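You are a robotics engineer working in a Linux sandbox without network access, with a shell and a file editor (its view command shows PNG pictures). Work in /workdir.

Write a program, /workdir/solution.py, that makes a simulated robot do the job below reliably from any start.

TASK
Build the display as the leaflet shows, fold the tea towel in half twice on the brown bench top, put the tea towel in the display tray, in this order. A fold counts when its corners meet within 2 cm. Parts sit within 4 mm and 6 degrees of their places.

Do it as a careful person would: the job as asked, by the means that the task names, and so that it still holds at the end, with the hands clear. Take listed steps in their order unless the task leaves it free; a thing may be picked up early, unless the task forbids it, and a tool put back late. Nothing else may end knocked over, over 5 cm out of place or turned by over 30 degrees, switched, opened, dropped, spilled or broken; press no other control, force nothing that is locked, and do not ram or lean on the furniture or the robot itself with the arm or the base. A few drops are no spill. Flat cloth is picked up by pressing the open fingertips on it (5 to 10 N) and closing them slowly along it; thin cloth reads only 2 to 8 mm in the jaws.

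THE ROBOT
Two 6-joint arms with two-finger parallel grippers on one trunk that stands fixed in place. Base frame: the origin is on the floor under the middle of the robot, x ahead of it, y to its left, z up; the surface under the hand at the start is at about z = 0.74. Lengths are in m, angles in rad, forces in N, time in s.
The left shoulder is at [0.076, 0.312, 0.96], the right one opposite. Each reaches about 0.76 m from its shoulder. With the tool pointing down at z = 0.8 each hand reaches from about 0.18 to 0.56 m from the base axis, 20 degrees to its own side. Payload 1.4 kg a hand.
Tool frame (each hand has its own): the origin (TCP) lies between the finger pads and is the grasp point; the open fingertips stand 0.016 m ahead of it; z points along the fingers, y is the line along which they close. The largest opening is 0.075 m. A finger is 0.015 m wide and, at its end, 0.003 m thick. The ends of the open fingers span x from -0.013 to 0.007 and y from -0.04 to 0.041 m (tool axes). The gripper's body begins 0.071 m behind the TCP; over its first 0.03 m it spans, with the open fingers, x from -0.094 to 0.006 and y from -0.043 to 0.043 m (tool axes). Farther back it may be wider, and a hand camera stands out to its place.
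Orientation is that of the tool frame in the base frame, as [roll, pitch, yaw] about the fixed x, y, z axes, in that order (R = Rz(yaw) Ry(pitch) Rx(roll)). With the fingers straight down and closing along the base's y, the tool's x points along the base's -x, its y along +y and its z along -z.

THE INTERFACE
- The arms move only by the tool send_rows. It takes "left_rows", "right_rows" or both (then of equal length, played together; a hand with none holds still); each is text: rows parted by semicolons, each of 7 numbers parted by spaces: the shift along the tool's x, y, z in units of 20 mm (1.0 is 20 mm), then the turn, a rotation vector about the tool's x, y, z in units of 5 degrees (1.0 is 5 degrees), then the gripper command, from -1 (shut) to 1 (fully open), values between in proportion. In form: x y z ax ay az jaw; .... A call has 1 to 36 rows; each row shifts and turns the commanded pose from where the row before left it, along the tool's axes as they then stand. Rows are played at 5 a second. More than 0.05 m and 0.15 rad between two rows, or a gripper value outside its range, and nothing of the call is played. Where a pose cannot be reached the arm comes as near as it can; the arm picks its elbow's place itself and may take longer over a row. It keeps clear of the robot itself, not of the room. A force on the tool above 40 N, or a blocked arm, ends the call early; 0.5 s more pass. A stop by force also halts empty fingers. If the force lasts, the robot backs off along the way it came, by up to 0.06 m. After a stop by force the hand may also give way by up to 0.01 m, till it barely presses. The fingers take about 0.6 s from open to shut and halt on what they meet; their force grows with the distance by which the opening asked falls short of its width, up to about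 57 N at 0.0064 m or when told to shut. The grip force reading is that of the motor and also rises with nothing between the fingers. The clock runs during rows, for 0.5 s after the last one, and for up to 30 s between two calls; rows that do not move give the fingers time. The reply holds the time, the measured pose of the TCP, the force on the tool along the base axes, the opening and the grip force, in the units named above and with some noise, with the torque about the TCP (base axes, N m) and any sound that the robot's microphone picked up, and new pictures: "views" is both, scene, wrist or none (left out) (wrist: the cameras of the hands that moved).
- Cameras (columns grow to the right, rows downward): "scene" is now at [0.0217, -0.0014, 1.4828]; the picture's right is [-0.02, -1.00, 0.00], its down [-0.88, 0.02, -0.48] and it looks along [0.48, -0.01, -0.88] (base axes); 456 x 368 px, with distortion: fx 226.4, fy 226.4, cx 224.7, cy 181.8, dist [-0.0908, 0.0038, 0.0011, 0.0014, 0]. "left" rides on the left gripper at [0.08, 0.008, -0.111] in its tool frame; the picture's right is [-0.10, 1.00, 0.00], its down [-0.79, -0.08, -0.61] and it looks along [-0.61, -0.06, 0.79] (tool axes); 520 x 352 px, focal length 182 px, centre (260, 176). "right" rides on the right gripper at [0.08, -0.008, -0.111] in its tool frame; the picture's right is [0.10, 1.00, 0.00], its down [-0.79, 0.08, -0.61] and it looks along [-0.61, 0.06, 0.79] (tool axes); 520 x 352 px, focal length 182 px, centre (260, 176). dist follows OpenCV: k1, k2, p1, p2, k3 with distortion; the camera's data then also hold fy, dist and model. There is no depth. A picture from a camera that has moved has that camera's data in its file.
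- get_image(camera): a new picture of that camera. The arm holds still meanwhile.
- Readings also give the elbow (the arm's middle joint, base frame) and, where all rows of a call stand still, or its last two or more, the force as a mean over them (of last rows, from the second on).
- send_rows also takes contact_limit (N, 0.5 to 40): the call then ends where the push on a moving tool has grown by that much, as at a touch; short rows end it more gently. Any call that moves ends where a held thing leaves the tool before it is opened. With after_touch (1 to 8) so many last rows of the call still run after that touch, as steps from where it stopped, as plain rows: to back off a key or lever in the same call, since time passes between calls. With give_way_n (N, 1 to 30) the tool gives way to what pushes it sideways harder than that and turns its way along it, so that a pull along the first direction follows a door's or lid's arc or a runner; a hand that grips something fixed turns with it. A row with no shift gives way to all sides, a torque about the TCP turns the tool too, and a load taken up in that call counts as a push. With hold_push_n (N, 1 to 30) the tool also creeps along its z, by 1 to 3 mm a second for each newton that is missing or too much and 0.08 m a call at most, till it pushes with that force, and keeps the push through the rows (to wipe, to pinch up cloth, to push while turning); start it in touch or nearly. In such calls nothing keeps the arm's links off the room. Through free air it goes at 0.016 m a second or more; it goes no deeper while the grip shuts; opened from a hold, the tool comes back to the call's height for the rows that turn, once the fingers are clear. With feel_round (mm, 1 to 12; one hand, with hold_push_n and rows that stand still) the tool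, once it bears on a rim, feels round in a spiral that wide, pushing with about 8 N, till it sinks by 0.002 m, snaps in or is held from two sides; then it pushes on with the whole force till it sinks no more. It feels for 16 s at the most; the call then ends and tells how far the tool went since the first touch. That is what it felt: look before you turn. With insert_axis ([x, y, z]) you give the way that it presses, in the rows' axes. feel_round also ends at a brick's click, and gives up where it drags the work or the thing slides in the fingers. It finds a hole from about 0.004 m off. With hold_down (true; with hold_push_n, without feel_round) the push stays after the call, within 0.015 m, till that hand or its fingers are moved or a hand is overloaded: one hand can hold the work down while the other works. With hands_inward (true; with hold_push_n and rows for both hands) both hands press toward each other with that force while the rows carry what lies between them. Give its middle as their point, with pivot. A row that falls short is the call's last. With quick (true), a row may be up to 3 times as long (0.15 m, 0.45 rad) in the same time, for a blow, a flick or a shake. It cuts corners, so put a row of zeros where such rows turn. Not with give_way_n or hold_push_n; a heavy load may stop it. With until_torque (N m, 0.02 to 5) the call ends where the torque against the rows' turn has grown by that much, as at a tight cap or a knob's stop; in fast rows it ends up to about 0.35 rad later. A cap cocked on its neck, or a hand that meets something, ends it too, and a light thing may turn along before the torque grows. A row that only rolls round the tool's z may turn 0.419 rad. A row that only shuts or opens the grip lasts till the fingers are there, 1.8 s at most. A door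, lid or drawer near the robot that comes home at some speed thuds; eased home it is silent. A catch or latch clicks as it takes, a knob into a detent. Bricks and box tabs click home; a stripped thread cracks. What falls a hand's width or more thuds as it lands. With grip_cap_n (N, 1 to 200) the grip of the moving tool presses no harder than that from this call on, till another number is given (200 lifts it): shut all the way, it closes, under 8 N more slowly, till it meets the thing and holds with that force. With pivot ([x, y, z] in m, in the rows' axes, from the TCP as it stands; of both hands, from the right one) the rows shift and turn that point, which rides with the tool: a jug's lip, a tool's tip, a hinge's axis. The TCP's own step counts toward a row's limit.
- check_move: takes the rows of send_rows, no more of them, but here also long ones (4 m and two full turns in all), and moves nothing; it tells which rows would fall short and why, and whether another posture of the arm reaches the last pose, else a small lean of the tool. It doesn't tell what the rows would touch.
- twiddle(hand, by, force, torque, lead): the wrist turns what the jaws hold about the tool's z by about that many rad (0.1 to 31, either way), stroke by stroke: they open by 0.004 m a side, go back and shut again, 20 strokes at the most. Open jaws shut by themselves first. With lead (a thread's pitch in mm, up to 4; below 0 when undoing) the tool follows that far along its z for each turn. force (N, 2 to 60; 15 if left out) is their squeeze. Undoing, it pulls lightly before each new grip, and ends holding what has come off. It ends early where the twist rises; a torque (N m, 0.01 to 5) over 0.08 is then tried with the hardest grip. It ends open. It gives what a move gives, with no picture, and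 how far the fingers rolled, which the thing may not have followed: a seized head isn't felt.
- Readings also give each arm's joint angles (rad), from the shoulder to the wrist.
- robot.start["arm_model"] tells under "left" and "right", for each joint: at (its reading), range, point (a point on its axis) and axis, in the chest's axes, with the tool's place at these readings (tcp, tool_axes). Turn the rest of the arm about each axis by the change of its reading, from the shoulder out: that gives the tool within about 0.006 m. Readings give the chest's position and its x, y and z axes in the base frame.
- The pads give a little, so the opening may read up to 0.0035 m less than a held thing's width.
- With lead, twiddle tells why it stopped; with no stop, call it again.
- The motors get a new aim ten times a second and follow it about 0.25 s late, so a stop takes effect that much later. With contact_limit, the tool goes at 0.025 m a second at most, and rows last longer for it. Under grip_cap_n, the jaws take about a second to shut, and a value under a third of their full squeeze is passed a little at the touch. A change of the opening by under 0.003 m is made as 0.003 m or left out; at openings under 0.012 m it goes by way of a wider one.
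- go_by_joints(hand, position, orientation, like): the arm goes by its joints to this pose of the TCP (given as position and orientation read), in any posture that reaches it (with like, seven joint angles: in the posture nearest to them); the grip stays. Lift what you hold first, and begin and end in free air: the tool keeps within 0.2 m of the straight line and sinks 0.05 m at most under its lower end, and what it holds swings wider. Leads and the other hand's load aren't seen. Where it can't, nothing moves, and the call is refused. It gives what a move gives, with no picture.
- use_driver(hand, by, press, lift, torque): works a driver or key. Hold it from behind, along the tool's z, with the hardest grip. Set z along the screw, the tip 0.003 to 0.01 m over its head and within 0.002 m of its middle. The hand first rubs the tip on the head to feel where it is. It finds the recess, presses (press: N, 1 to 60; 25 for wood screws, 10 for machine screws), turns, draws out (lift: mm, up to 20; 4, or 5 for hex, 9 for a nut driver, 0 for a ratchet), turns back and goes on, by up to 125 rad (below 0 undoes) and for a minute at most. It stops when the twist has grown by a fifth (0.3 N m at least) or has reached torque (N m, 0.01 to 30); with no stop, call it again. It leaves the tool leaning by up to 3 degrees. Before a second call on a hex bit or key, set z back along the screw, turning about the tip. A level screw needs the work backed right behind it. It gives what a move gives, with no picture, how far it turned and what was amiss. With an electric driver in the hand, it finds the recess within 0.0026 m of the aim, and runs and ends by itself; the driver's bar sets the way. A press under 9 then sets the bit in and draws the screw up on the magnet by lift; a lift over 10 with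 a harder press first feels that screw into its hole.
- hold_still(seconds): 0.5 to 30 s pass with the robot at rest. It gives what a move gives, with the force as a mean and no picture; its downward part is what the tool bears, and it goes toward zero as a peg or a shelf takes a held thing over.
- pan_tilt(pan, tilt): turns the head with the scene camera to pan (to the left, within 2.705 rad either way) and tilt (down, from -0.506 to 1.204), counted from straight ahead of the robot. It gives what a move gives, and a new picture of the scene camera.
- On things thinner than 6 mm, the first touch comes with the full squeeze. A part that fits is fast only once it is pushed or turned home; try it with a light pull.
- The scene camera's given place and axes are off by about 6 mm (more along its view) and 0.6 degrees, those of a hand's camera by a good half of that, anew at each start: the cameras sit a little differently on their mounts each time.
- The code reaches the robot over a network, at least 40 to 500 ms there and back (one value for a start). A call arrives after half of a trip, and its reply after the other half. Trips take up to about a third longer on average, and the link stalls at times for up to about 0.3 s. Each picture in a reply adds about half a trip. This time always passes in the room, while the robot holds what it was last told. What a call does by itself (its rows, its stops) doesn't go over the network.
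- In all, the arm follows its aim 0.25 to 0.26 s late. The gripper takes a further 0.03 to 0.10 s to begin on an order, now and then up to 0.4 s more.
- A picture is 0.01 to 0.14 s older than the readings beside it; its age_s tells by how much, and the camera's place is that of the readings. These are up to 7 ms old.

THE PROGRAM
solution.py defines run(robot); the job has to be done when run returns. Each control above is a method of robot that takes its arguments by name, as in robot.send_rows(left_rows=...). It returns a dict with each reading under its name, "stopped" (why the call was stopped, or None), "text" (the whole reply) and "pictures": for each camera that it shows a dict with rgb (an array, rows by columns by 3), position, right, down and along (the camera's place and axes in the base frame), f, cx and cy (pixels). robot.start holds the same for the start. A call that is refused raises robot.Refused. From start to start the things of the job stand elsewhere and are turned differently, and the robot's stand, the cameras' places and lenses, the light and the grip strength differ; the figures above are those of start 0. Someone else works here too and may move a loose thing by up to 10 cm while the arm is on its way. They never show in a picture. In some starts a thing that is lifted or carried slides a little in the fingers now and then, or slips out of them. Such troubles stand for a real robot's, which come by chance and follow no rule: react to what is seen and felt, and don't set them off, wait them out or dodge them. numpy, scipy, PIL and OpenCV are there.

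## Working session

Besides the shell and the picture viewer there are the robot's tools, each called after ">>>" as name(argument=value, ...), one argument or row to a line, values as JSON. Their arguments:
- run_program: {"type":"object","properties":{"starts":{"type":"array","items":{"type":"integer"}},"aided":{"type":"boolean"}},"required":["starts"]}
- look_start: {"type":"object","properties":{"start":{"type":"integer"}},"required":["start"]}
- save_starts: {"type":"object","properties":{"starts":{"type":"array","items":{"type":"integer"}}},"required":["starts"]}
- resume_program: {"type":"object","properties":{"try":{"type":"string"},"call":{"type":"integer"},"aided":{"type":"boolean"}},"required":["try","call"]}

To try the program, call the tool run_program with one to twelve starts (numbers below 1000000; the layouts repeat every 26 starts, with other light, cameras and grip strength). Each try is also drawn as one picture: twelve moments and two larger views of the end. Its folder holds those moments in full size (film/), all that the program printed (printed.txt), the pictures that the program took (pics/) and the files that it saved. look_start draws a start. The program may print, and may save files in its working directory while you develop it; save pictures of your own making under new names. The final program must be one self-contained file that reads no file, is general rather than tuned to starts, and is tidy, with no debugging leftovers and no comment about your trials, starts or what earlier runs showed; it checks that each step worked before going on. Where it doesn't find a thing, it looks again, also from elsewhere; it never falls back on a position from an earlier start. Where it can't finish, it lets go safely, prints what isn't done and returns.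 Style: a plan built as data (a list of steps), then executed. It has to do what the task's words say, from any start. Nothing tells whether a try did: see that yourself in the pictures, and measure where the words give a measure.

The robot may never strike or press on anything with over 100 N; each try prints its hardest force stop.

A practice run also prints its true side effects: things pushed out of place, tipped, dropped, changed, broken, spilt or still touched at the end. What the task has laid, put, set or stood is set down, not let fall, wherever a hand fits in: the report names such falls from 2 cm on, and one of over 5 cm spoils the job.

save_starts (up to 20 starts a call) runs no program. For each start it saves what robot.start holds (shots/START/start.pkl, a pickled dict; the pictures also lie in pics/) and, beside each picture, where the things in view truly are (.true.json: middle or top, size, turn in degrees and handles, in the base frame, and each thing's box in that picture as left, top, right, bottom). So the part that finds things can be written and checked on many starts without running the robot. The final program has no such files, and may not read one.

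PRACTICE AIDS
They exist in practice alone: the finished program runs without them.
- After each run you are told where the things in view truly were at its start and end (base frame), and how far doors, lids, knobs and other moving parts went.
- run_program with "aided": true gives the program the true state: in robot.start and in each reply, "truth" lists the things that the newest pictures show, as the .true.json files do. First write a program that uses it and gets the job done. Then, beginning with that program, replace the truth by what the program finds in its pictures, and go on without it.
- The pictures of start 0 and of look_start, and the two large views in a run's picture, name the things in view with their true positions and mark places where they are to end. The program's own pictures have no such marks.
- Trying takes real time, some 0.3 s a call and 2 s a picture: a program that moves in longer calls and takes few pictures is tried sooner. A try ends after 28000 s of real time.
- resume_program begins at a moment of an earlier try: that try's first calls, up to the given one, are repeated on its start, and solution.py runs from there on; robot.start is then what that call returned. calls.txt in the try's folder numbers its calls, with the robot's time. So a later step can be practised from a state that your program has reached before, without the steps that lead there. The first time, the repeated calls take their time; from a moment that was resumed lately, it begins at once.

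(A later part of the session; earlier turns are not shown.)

View /workdir/v/a.png

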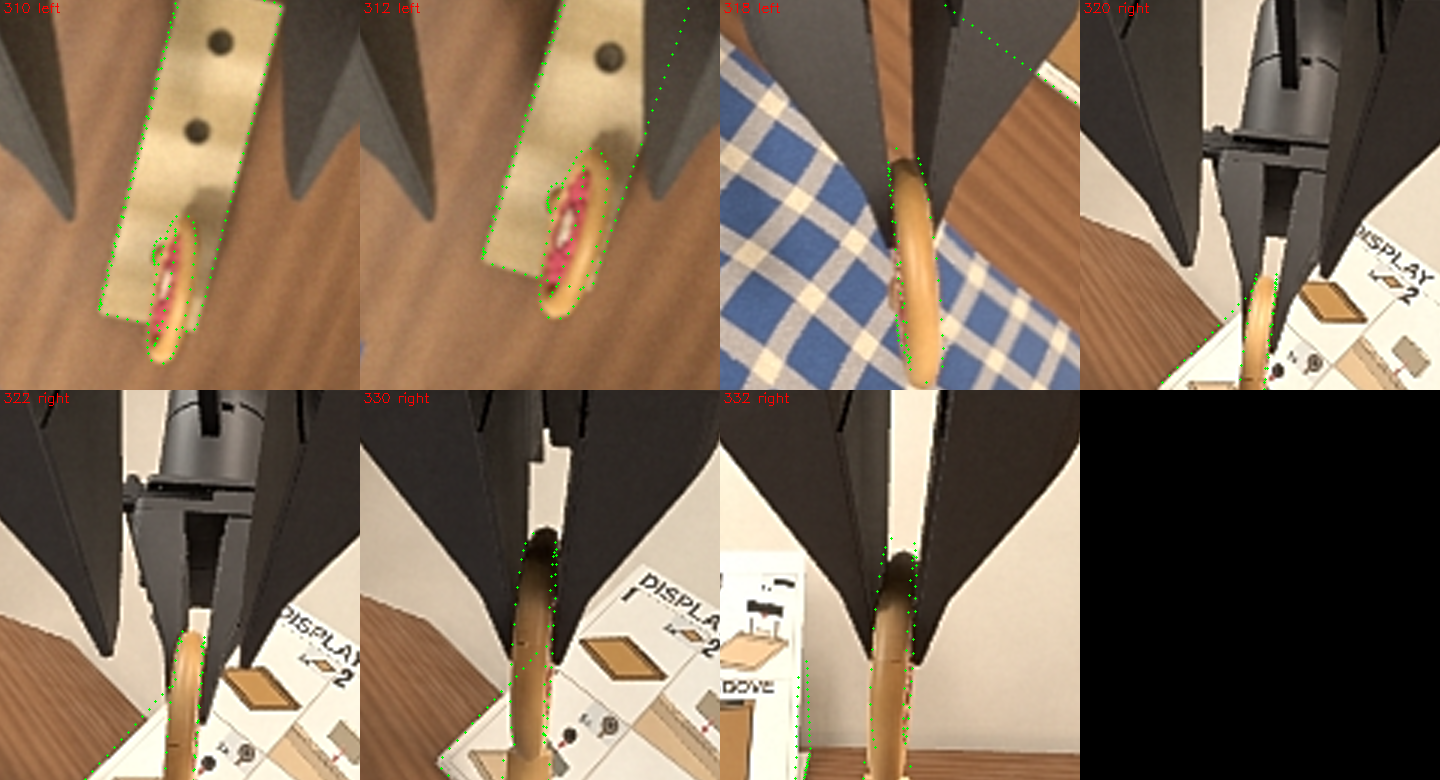

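```bash
cd /workdir && wc -l src/*.py exp/*.py *.py && cat src/n_display.py src/z_main.py
```

```text
   137 src/a_kin.py
    96 src/c_solid.py
   110 src/d_view.py
   125 src/e_belief.py
    87 src/f_shapes.py
   103 src/g_match.py
   204 src/h_rig.py
   203 src/i_world.py
   141 src/j_moves.py
   111 src/k_survey.py
    57 src/l_grasps.py
   132 src/m_hands.py
   250 src/n_display.py
    27 src/z_main.py
   102 exp/cal.py
    17 exp/cal3.py
    19 exp/dev.py
    48 exp/dev2.py
    12 exp/e1.py
    21 exp/e2.py
    35 exp/e3.py
    26 exp/e4.py
    28 exp/e5.py
    30 exp/e6.py
    16 exp/e7.py
    28 exp/e8.py
    85 exp/harness.py
    12 exp/ins.py
    16 exp/ins2.py
    21 exp/ins3.py
    13 exp/ins4.py
    51 dry.py
     6 ed.py
    23 kin0.py
    22 lib.py
     7 mk.py
    14 mont.py
    35 ov.py
    15 plot.py
    22 show.py
    14 sl.py
  1883 solution.py
    17 t1.py
    28 t10.py
    33 t11.py
    26 t12.py
    21 t13.py
    21 t14.py
     8 t15.py
    20 t16.py
    11 t17.py
    22 t18.py
    16 t19.py
     7 t19b.py
    17 t2.py
    10 t20.py
     9 t21.py
    30 t22.py
    17 t23.py
     8 t24.py
    29 t3.py
    26 t4.py
    21 t5.py
    19 t6.py
     7 t7.py
    35 t8.py
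    29 t9.py
  4891 total


LABEL_DEPTH, POST_DEPTH, SIGN_DEPTH, HOOP_DEPTH = 0.014, 0.022, 0.02, 0.018
WATCH_VIEWS = [(0.19, heading, tilt) for heading in (-0.9, -0.6, -0.3, 0, 0.4) for tilt in (1.3, 1.0)]


# Ways into a tight socket. A part leans so that one corner dips in, slides to the socket's wall and is stood up
# against that. Each way gives that corner and where it first touches (mm along and across), then its stages: the
# lean along and across and the twist (degrees), and the push along, across and up (mm from where the corner is).
PEG_WAY = ((0, 6), (0, -4), [(0, 20, 0, 0, 9, -4), (0, 20, 0, 6, 4, -4), (0, 20, 0, -6, 4, -4), (0, 20, 0, 0, 4, -6),
                             (0, 0, 0, 0, 3, -9)])
WAYS = {
    POST: PEG_WAY,
    HOOP: PEG_WAY,
    SIGN: ((0, 6), (0, 4), [(0, 20, 0, 0, -10, -4), (0, 20, 0, 6, -5, -4), (0, 20, 0, -6, -5, -4), (0, 0, 0, 0, -4, -9)]),
    LABEL: ((35, 6), (-4, -4), [(7, 20, 3, 12, 9, -4), (7, 20, 3, 12, 2, -3), (0, 20, 3, 6, 1, -5), (0, 20, 0, 0, 7, -4),
                                (0, 0, 0, 0, 5, -9)]),
}


class Socket:
    """The place of a part: its pose on the thing that takes it, and how deep it goes in there."""

    def __init__(self, host, point, depth):
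        self.host, self.local, self.depth = host, pose(np.array(point) - UP * depth), depth
        self.misses = 0

    @property
    def T(self):
        return self.host.T @ self.local


class Entry:
    """One way of a part into its socket: its turn there, and the directions along and across."""

    def __init__(self, socket, shape, turn, along, across):
        self.socket, self.turn, self.axes = socket, pose(R=rz(turn)), np.array([along, across, UP])
        corner, start, stages = WAYS[shape]
        self.corner, self.start = np.array(corner) @ self.axes[:2] / 1000, np.array([*start, 0.0])
        self.leans, self.pushes = np.hsplit(np.array(stages, float), 2)

    @property
    def seat(self):
        return self.socket.T @ self.turn

    def pose(self, lean, at):
        """The part's pose at this lean, with its corner so many mm from the socket's mouth."""
        place = self.corner + UP * self.socket.depth + at @ self.axes / 1000
        R = rot(np.cross(*self.axes[:2]) * np.radians(lean[2])) @ rot(np.cross(UP, np.radians(lean) @ self.axes))
        return self.socket.T @ pose(place, R) @ pose(-self.corner) @ self.turn

    def over(self, height):
        return self.pose(self.leans[0], self.start + UP * height)

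    def reached(self, T):
        """Where the corner is, with the part at T."""
        place = apply(inv(self.socket.T) @ T @ inv(self.turn), self.corner)
        return self.axes @ (place - self.corner - UP * self.socket.depth) * 1000


class Builder(Handler):
    """Moves the tray and fits the parts of the display."""

    def tray_path(self, goal):
        """Poses that slide the tray to a goal, swerving to the right round the towel."""
        tray, towel = self.world.tray, self.world.towel
        start = on_bench(tray.T)
        poses = line(start, goal, 0.012, 0.06)
        edge = towel[:, 1].min() - 0.02
        over = np.array([max(0, apply(T, TRAY.corners)[:, 1].max() - edge) for T in poses])
        first = shifted(start, -Y_AXIS * over[0])
        return line(start, first, 0.012) + [shifted(T, -Y_AXIS * d) for T, d in zip(poses, over)]

    def move_tray(self, goal):
        tray, arm = self.world.tray, self.arm["right"]
        for _ in range(4):
            self.locate(tray)
            distance, angle = gap(tray.T, goal)
            if distance < 0.02 and angle < 0.1:
                return
            path = self.tray_path(goal)
            for count in (len(path), len(path) * 2 // 3, len(path) // 3):
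                poses = [tray.T] + path[:count][::-3]
                rated = [(min(min(arm.ease(T @ g.T) for T in poses), 0.3) - 0.3 * g.cost, g) for g in TRAY_GRASPS]
                grasp = next((g for ease, g in sorted(rated, key=lambda entry: -entry[0])
                              if ease > 0.03 and self.can_hold("right", tray, g, tray.T, 0.008)), None)
                if grasp:
                    self.drag_tray(grasp, goal, count / len(path))
                    break
        raise Trouble("the tray does not get to its place")

    def drag_tray(self, grasp, goal, share):
        tray, arm = self.world.tray, self.arm["right"]
        self.come_to("right", tray, grasp)
        self.rig.set_jaws({"right": 0.0}, rows=5)
        path, G = self.tray_path(goal), inv(on_bench(tray.T)) @ arm.tool
        if arm.width > 0.002:
            self.rig.follow({"right": [T @ G for T in path[:round(len(path) * share)]]}, free=False)
            tray.put(None, on_bench(arm.tool @ inv(G)), STANDING, STANDING)
        self.let_go("right", grasp.opening, 0.07)
        self.look("right", [tray])

    def building_place(self):
        towel = self.world.towel
        return pose([max(0.36, towel[:, 0].min() + 0.09), towel[:, 1].min() - 0.06 - RAIL_Y, BENCH_Z])

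    def entries(self, part, grasp, socket):
        """The entries by which the right hand can bring a part into its socket with this grasp, the best first."""
        arm, count = self.arm["right"], 24 if part.shape is POST else 2
        obstacles = self.obstacles("right", [part], other_arm=False)

        def awkward(turn):
            T = socket.T @ pose(R=rz(turn)) @ grasp.T
            return -arm.comfort(T) - 0.08 * T[1, 2]

        for turn in sorted(np.arange(count) * 2 * np.pi / count, key=awkward)[:8]:
            if not self.can_hold("right", part, grasp, socket.T @ pose(R=rz(turn)), 0.006, True):
                continue
            if part.shape in (POST, HOOP):
                closing = unit(rz(turn) @ grasp.T[:3, 1] * (1, 1, 0))
                ways = [(np.cross(closing, UP), s * closing) for s in (1, -1)]
            else:
                ways = [(a * X_AXIS, b * Y_AXIS) for a in (1, -1) for b in (1, -1)]
            entries = [Entry(socket, part.shape, turn, *axes) for axes in ways]
            for entry in sorted(entries, key=lambda e: (e.over(0) @ grasp.T)[2, 2] - arm.comfort(e.over(0) @ grasp.T)):
                tools = [entry.pose(lean, -UP * 5) @ grasp.T for lean in np.unique(entry.leans, axis=0)]
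                if self.can_lift("right", entry.over(0) @ grasp.T, 0.025) and all(
                        self.fits("right", T, obstacles, 0.004, width=grasp.width, load=False) for T in tools):
                    yield entry

    def holds(self, part, T):
        """The ways in which a part can be picked up from T."""
        sides = [side for side, s in SIDE.items() if s * T[1, 3] < 0.16 or self.care < 0.3]
        holds = [(side, g) for side in sides for g in GRASPS[part.shape]
                 if self.can_lift(side, T @ g.aim, 0.035) and self.can_hold(side, part, g, T)]
        return sorted(holds, key=lambda hold: hold[1].cost - 2 * min(0.25, self.arm[hold[0]].ease(T @ hold[1].aim)))

    def relay_places(self, part, rest):
        """Free poses between the arms at which a part can be set down and taken up again."""
        near = self.world.towel[:, 0].min() + 0.02 + 0.3 * np.ptp(part.shape.corners, axis=0).max()
        others = [s for thing in self.world.things if thing is not part for s in thing.solids]
        for yaw in np.radians([0, 180, 25, -25, 155, 205, 55, -55, 125, 235, 90, 270]):
            for dx, y in ((0, 0), (0, 0.07), (0, -0.07), (0.06, 0)):
                T = pose([max(0.33, near) + dx, y, BENCH_Z + 0.001], rz(yaw)) @ rest
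                if clearance(placed(part.shape.solids, T), others) >= 0.03:
                    yield T

    def way_on(self, part, holds, socket):
        """The best of these holds for getting a part to its socket, and the move that follows it; or None."""
        fitting = cache(lambda grasp: any(self.entries(part, grasp, socket)))
        for side, grasp in holds:
            if side == "right" and (grasp.cost < 0.3 or part.shape in (POST, HOOP)) and fitting(grasp):
                return side, grasp, (self.insert, part, socket)
        if part.shape in (LABEL, SIGN):
            finals = [g for g in GRASPS[part.shape] if g.cost < 0.3 and fitting(g)]
            places = [T for T in self.relay_places(part, pose()) if any(self.can_hold("right", part, g, T) for g in finals)]
            for side, grasp in holds:
                for T in places:
                    if self.can_hold(side, part, grasp, T, leaving=True) and self.can_lift(side, T @ grasp.T, 0.04):
                        return side, grasp, (self.set_down, side, part, T)
        pairs = [(grasp, final) for side, grasp in holds if side == "left" for final in GRASPS[part.shape]
                 if final.cost < 1.3 and np.linalg.norm((grasp.T - final.T) @ (0, 0, PAD, 1)) > 0.012]
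        for margin in (0.015, 0.007):
            for grasp, final in sorted(pairs, key=lambda pair: pair[0].cost + pair[1].cost):
                if fitting(final) and self.hands_clear(grasp, final, margin * max(self.care, 0.4)):
                    T = self.meeting(part, grasp, final)
                    if T is not None:
                        return "left", grasp, (self.hand_over, part, final, T)
        return None

    def fit(self, part, socket):
        """Brings a part from wherever it is into its socket."""
        for _ in range(14):
            side = self.holder(part)
            if not side:
                self.locate(part)
                if part.parent is socket.host:
                    return
            for self.care in (1.0, 0.5, 0.15):
                holds = [(side, Grasp(inv(part.local), self.arm[side].width))] if side else self.holds(part, part.T)
                way = self.way_on(part, holds, socket)
                if way:
                    break
            else:
                raise Trouble(f"no way to get the {part.name} to its place")
            if side:
                way[2][0](*way[2][1:])
            else:
                self.pick(way[0], part, way[1])
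        raise Trouble(f"the {part.name} does not get to its place")

    def watch(self, part, T):
        """Brings the left camera to where it sees a part go into its socket at T."""
        left, right = self.arm["left"], self.arm["right"]
        if left.width < OPENING - 0.005:
            self.rig.set_jaws({"left": OPENING})
        tool = T @ inv(part.local)
        busy = [s for P in (shifted(tool, UP * 0.03), tool, drawn_back(tool, 0.04))
                for s in right.solids(right.need(P), right.width + LOOSE)]
        fixed = right.solids(right.q, right.width) + [s for thing in self.world.things if thing is not part for s in thing.solids]
        edges = apply(part.T, part.shape.edges[:, :3])
        marks, rated = edges[edges[:, 2] < part.middle[2]], []
        for P in self.viewpoints("left", T[:3, 3] + UP * 0.04, WATCH_VIEWS, busy):
            eye = (P @ left.camera.local)[:3, 3]
            screens = [(s, Q, 0.002) for s, Q in fixed + fingers(P, OPENING)]
            sight = unit((T[:3, 3] - eye) * (1, 1, 0))
            rated.append((0.3 * abs(sight @ right.tool[:3, 1]) - hidden(eye, marks, screens).mean()
                          - 2 * np.linalg.norm(eye - T[:3, 3]), P))
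        if rated:
            self.go("left", max(rated, key=lambda entry: entry[0])[1])

    def insert(self, part, socket):
        arm, world = self.arm["right"], self.world
        entries = list(islice(self.entries(part, Grasp(inv(part.local), arm.width), socket), 1 + socket.misses % 4))
        entry = entries[socket.misses % 4 % len(entries)]
        things = [thing for thing in world.things if world.tray in (thing, thing.parent)] + [part]
        self.make_way("left", socket.T[:3, 3])
        self.carry_to("right", part, entry.over(20))
        self.watch(part, entry.seat)
        for camera in ("right", "left", "right") if socket.misses else ("left", "right"):
            self.look(camera, things)
        home = self.slide_in(part, entry)
        world.belief.forget(world.tray, STANDING / 3, 1.0)
        if not home:
            socket.misses += 1
            world.belief.forget(part, part.play / 3, 1.0)
            self.rig.move("right", shifted(arm.tool, UP * 0.035), 0.005, free=False)
            return
        part.put(socket.host, entry.seat, SEATED, SEATED)
        self.let_go("right", arm.width + LOOSE)
        for camera in ("right", "left"):
            self.look(camera, things)

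    def slide_in(self, part, entry):
        """Feels a part into its socket. Returns whether it has gone home."""
        grip, lean, depth = inv(part.local), entry.leans[0], entry.socket.depth * 1000
        self.rig.move("right", entry.over(6) @ grip, 0.005)
        self.rig.settle({"right": entry.over(6) @ grip}, 0.0015, 2)
        self.rig.move("right", entry.over(-6) @ grip, 0.003, free=False)
        for goal, push in zip(entry.leans, entry.pushes):
            at, count = entry.reached(part.T), 3 + int(np.abs(goal - lean).max() / 2.5)
            poses = [entry.pose(lean + (goal - lean) * k / count, at + push * min(1, k / 3)) for k in range(1, count + 1)]
            self.rig.follow({"right": [T @ grip for T in poses]}, free=False)
            lean = goal
        for _ in range(4):
            at = entry.reached(part.T)
            self.rig.move("right", entry.pose(lean, at - UP * 12) @ grip, 0.003, free=False)
            if entry.reached(part.T)[2] > at[2] - 2:
                break
        return entry.reached(part.T)[2] < 4 - depth


def make_plan(job):
    world = job.world
    tray, sign = world.tray, world.sign
    holes = [Socket(tray, (x, RAIL_Y, RAIL_Z), POST_DEPTH) for x in (HOLE_X, -HOLE_X)]
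    return [
        ("calibrate the hand cameras", job.calibrate_cameras),
        ("find the things", job.survey),
        ("calibrate the left arm", job.calibrate_arm, "left"),
        ("calibrate the right arm", job.calibrate_arm, "right"),
        ("set the tray up for building", lambda: job.move_tray(job.building_place())),
        ("fit the label", job.fit, world.label, Socket(tray, (0, RAIL_Y, RAIL_Z), LABEL_DEPTH)),
        ("fit the first post", job.fit, world.posts[0], holes[0]),
        ("fit the second post", job.fit, world.posts[1], holes[1]),
        ("fit the sign", job.fit, sign, Socket(tray, (0, RAIL_Y, RAIL_Z - POST_DEPTH + 0.11), SIGN_DEPTH)),
        ("fit the hoop", job.fit, world.hoop, Socket(sign, (0, 0, 0.05), HOOP_DEPTH)),
    ]


Job = Builder


def carry_out(job, entry):
    name, action, *arguments = entry
    action(*arguments)
    return True
```

```bash
cd /workdir && cat src/m_hands.py src/l_grasps.py
```

```text
GRIPPED = spread(np.array([2.5, 0.4, 2.5]), np.array([1.2, 2.5, 1.2]))
SLIDING = spread(np.array([5, 0.4, 6]), np.array([2, 9, 2]))
LOOSE = 0.012


class Handler(Surveyor):
    """Picks things up, hands them over and sets them down."""

    def holder(self, thing):
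        return next((side for side in SIDE if thing in self.held(side)), None)

    def can_hold(self, side, thing, grasp, T, margin=0.007, leaving=False):
        """Whether a hand can come to a thing at T for this grasp, or else leave it there."""
        G, width = (grasp.T, min(OPENING, grasp.width + LOOSE)) if leaving else (grasp.aim, grasp.opening)
        poses = [drawn_back(T @ G, back) for back in (0, 0.04)]
        if min(self.arm[side].ease(P) for P in poses) < 0.1 * self.care:
            return False
        obstacles = self.obstacles(side, [thing], other_arm=False)
        return all(self.fits(side, P, obstacles, margin, width=width, load=False) for P in poses)

    def can_lift(self, side, T, height):
        return self.arm[side].ease(shifted(T, UP * height)) > 0.03

    def grip(self, side, thing, grasp):
        """Shuts the fingers on a thing, which from then on rides with the hand."""
        arm = self.arm[side]
        self.rig.set_jaws({side: 0.0}, rows=2 + int((grasp.opening - grasp.width) / 0.008))
        if not -0.005 < arm.width - grasp.width < 0.004:
            self.let_go(side, grasp.opening)
            raise Trouble(f"the {side} hand missed the {thing.name}")
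        G = grasp.T @ inv(thing.T @ grasp.aim) @ arm.tool
        R = G[:3, :3]
        axis = np.cross(R[:, 1], grasp.T[:3, 1])
        G = pose(G[:3, 3] - grasp.T[:3, 1] * ((G[:3, 3] - grasp.T[:3, 3]) @ grasp.T[:3, 1]), rot(axis) @ R)
        T, pads = arm.tool @ inv(G), apply(arm.tool, UP * PAD)
        thing.put(arm.hand, T, *(doubt_about(pads, arm.tool[:3, :3], doubt, T) for doubt in (GRIPPED, SLIDING)))
        arm.holding = arm.width

    def let_go(self, side, opening, back=0.05):
        """Opens the fingers and draws the hand away from where it held."""
        arm = self.arm[side]
        self.rig.set_jaws({side: opening}, rows=4, rest=2)
        self.rig.move(side, drawn_back(arm.tool, back), 0.012, free=arm.aim_known)

    def come_to(self, side, thing, grasp):
        """Brings the open fingers round a thing, watching it on the way."""
        arm = self.arm[side]
        if abs(arm.width - grasp.opening) > 0.004:
            self.rig.set_jaws({side: grasp.opening})
        for _ in range(3):
            before = thing.T
            self.go(side, self.stand_off(side, before @ grasp.aim, 0.07))
            self.confirm(side, thing)
            if gap(before, thing.T)[0] < 0.015:
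                break
        if not self.fits(side, thing.T @ grasp.aim, self.obstacles(side, [thing], False), 0, 0, width=grasp.opening):
            raise Trouble(f"the {thing.name} is not to be had this way")
        self.rig.move(side, drawn_back(thing.T @ grasp.aim, 0.035), 0.012)
        self.confirm(side, thing)
        self.rig.settle({side: drawn_back(thing.T @ grasp.aim, 0.035)}, 0.0015 if grasp.opening < OPENING else 0.0007)
        self.rig.move(side, thing.T @ grasp.aim, 0.008)
        self.rig.settle({side: thing.T @ grasp.aim}, 0.0015, 2)

    def stand_off(self, side, T, farthest):
        """The pose drawn back along the fingers, as far as there is room."""
        obstacles = self.obstacles(side)
        poses = [drawn_back(T, back) for back in np.arange(farthest, 0.04, -0.01)]
        return next((P for P in poses if self.fits(side, P, obstacles, 0.006)), drawn_back(T, 0.04))

    def pick(self, side, thing, grasp):
        arm, height = self.arm[side], 0.04
        self.make_way(OTHER[side], thing.middle)
        self.come_to(side, thing, grasp)
        self.grip(side, thing, grasp)
        self.rig.move(side, shifted(arm.tool, UP * height), 0.006)
        self.check_hold(side, thing)

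    def check_hold(self, side, thing):
        """Makes sure that a thing is still in the fingers, and sees how it sits there."""
        if self.arm[side].width < self.arm[side].holding - 0.004:
            raise Trouble(f"the {thing.name} has left the fingers")
        self.look(side, [thing])

    def carry_to(self, side, thing, T):
        self.go(side, T @ inv(thing.local))
        self.check_hold(side, thing)

    def set_down(self, side, thing, T):
        arm = self.arm[side]
        self.make_way(OTHER[side], T[:3, 3])
        self.carry_to(side, thing, shifted(T, UP * 0.03))
        self.rig.move(side, shifted(T, UP * 0.008) @ inv(thing.local), 0.008)
        self.rig.settle({side: shifted(T, UP * 0.008) @ inv(thing.local)}, 0.0015, 2)
        self.rig.move(side, shifted(T, -UP * 0.006) @ inv(thing.local), 0.003, free=False)
        T, opening = shifted(T, (thing.T - T)[:3, 3] * (1, 1, 0)), min(OPENING, arm.width + 0.026)
        thing.put(None, T, *(doubt_about(T[:3, 3], np.eye(3), doubt, T) for doubt in (UNEVEN, STANDING + UNEVEN)))
        self.let_go(side, opening)
        self.look(side, [thing])

    def hands_clear(self, given, taken, margin):
        """Whether the right hand can come to, and the left one leave, a thing that both hold in these ways."""
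        stages = ((0, given.width, 0, taken.opening), (0, given.opening, 0, taken.width),
                  (0, given.width, 0.035, taken.opening), (0.035, given.opening, 0, taken.width))
        return all(clearance(hand_solids("left", drawn_back(given.T, a), wa),
                             hand_solids("right", drawn_back(taken.T, b), wb), margin) >= margin for a, wa, b, wb in stages)

    def meeting(self, thing, given, taken):
        """A pose in the air at which a thing can pass from the left hand to the right one, or None."""
        grasps, rated = {"left": given, "right": taken}, []
        for k, R in enumerate(Rotation.random(600, 0).as_matrix()):
            T = pose(np.array([0.34 + 0.04 * (k % 3), 0, 0.88 + 0.04 * (k % 2)]) - R @ thing.shape.middle, R)
            if all(self.arm[side].ease(T @ g.T) > 0.15 * self.care for side, g in grasps.items()):
                rated.append((sum(self.arm[side].comfort(T @ g.T) for side, g in grasps.items()) + 0.1 * R[2, 2], T))
        for _, T in sorted(rated, key=lambda entry: -entry[0])[:6]:
            if all(self.can_hold(side, thing, g, T, 0.025) for side, g in grasps.items()):
                left, right = (self.arm[s].solids(self.arm[s].solve(T @ g.T), g.opening) for s, g in grasps.items())
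                if min(clearance(left[-4:], right), clearance(left, right[-4:])) > 0.012 + 0.013 * self.care:
                    return T
        return None

    def hand_over(self, thing, taken, T):
        """Passes a thing from the left hand to the right one."""
        left = self.arm["left"]
        self.make_way("right", T[:3, 3])
        self.carry_to("left", thing, T)
        opening = min(OPENING, left.width + 0.026)
        self.come_to("right", thing, taken)
        self.grip("right", thing, taken)
        self.let_go("left", opening, 0.06)
        self.check_hold("right", thing)


PAD = 0.011
X_AXIS, Y_AXIS = np.eye(3)[:2]


class Grasp:
    """A way to hold a shape: the tool's pose in the shape's frame, the width held, and how awkward it is."""

    def __init__(self, T, width, cost=0.0):
        self.T, self.width, self.cost = T, width, cost
        self.aim, self.opening = T, min(OPENING, width + 0.026)

    def askew(self, angle):
        """This grasp begun at an angle, for a thing that turns into it as the fingers shut."""
        grasp = Grasp(self.T, self.width, self.cost + 1.5 + abs(angle))
        grasp.aim, grasp.opening = pose(R=rz(angle)) @ self.T, 0.06
        return grasp


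def fan(point, closing, approach, tilts, width, cost):
    """Grasps with the pads at a point and the camera to either side, tilted (degrees) about the closing line."""
    out = []
    for y in (closing, -closing):
        for tilt in np.radians(tilts):
            z = rot(-y * tilt) @ approach
            T = pose(point - z * PAD, np.column_stack([np.cross(y, z), y, z]))
            out.append(Grasp(T, width, cost + 0.3 * (tilt - 0.05) ** 2))
    return out


def board_grasps(thickness, height, aside):
    """Across a board's faces from above, and across its height for when it lies flat."""
    out = [g for x in (0, -aside, aside)
           for g in fan((x, 0, height - 0.016), Y_AXIS, -UP, range(-45, 76, 15), thickness, 0.5 * bool(x))]
    return out + [g for x in (-aside, aside) for s in (-1, 1)
                  for g in fan((x, s * (thickness / 2 - 0.008), height / 2), UP, s * Y_AXIS, range(-30, 46, 15), height, 1.0)]


def all_grasps():
    label = board_grasps(0.012, 0.046, 0.022) + fan((0, 0, 0.03), X_AXIS, -UP, range(-30, 76, 15), 0.07, 2.0)
    post = [g for a in np.arange(12) * np.pi / 12 for z, tilts in ((0.097, (0, 30, 50, 70, 90, -90)), (0.06, (-55,)))
            for g in fan((0, 0, z), rz(a) @ X_AXIS, -UP, tilts, 2 * DOWEL, 0.0)]
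    hoop = (fan((0, 0, 0.068), Y_AXIS, -UP, range(-60, 61, 15), 0.008, 0.0)
            + fan((0, 0, 0.057), X_AXIS, -UP, range(-90, 91, 15), 0.062, 0.4)
            + [g for x in (-0.014, 0.014) for g in fan((x, 0, 0.057), Y_AXIS, -UP, range(-90, 91, 15), 0.008, 0.2)])
    hoop += [g.askew(angle) for g in hoop if g.cost < 0.3 for angle in (-0.6, -0.35, 0.35, 0.6)]
    grasps = {LABEL: label, SIGN: board_grasps(0.02, 0.05, 0.035), POST: post, HOOP: hoop}
    return {shape: sorted((g for g in some if clearance(placed(PALM, g.T), placed(shape.solids, pose())) > 0.005),
                          key=lambda g: g.cost) for shape, some in grasps.items()}


GRASPS = all_grasps()
TRAY_GRASPS = [g for point, closing, width in
               [((x, y, 0.018), X_AXIS, 0.006) for x in (-0.1145, 0.1145) for y in (-0.08, 0, 0.07)]
               + [((x, -0.159, 0.018), Y_AXIS, 0.006) for x in (-0.05, 0.05)]
               for g in fan(point, closing, -UP, range(-30, 46, 15), width, 0.0)]
```

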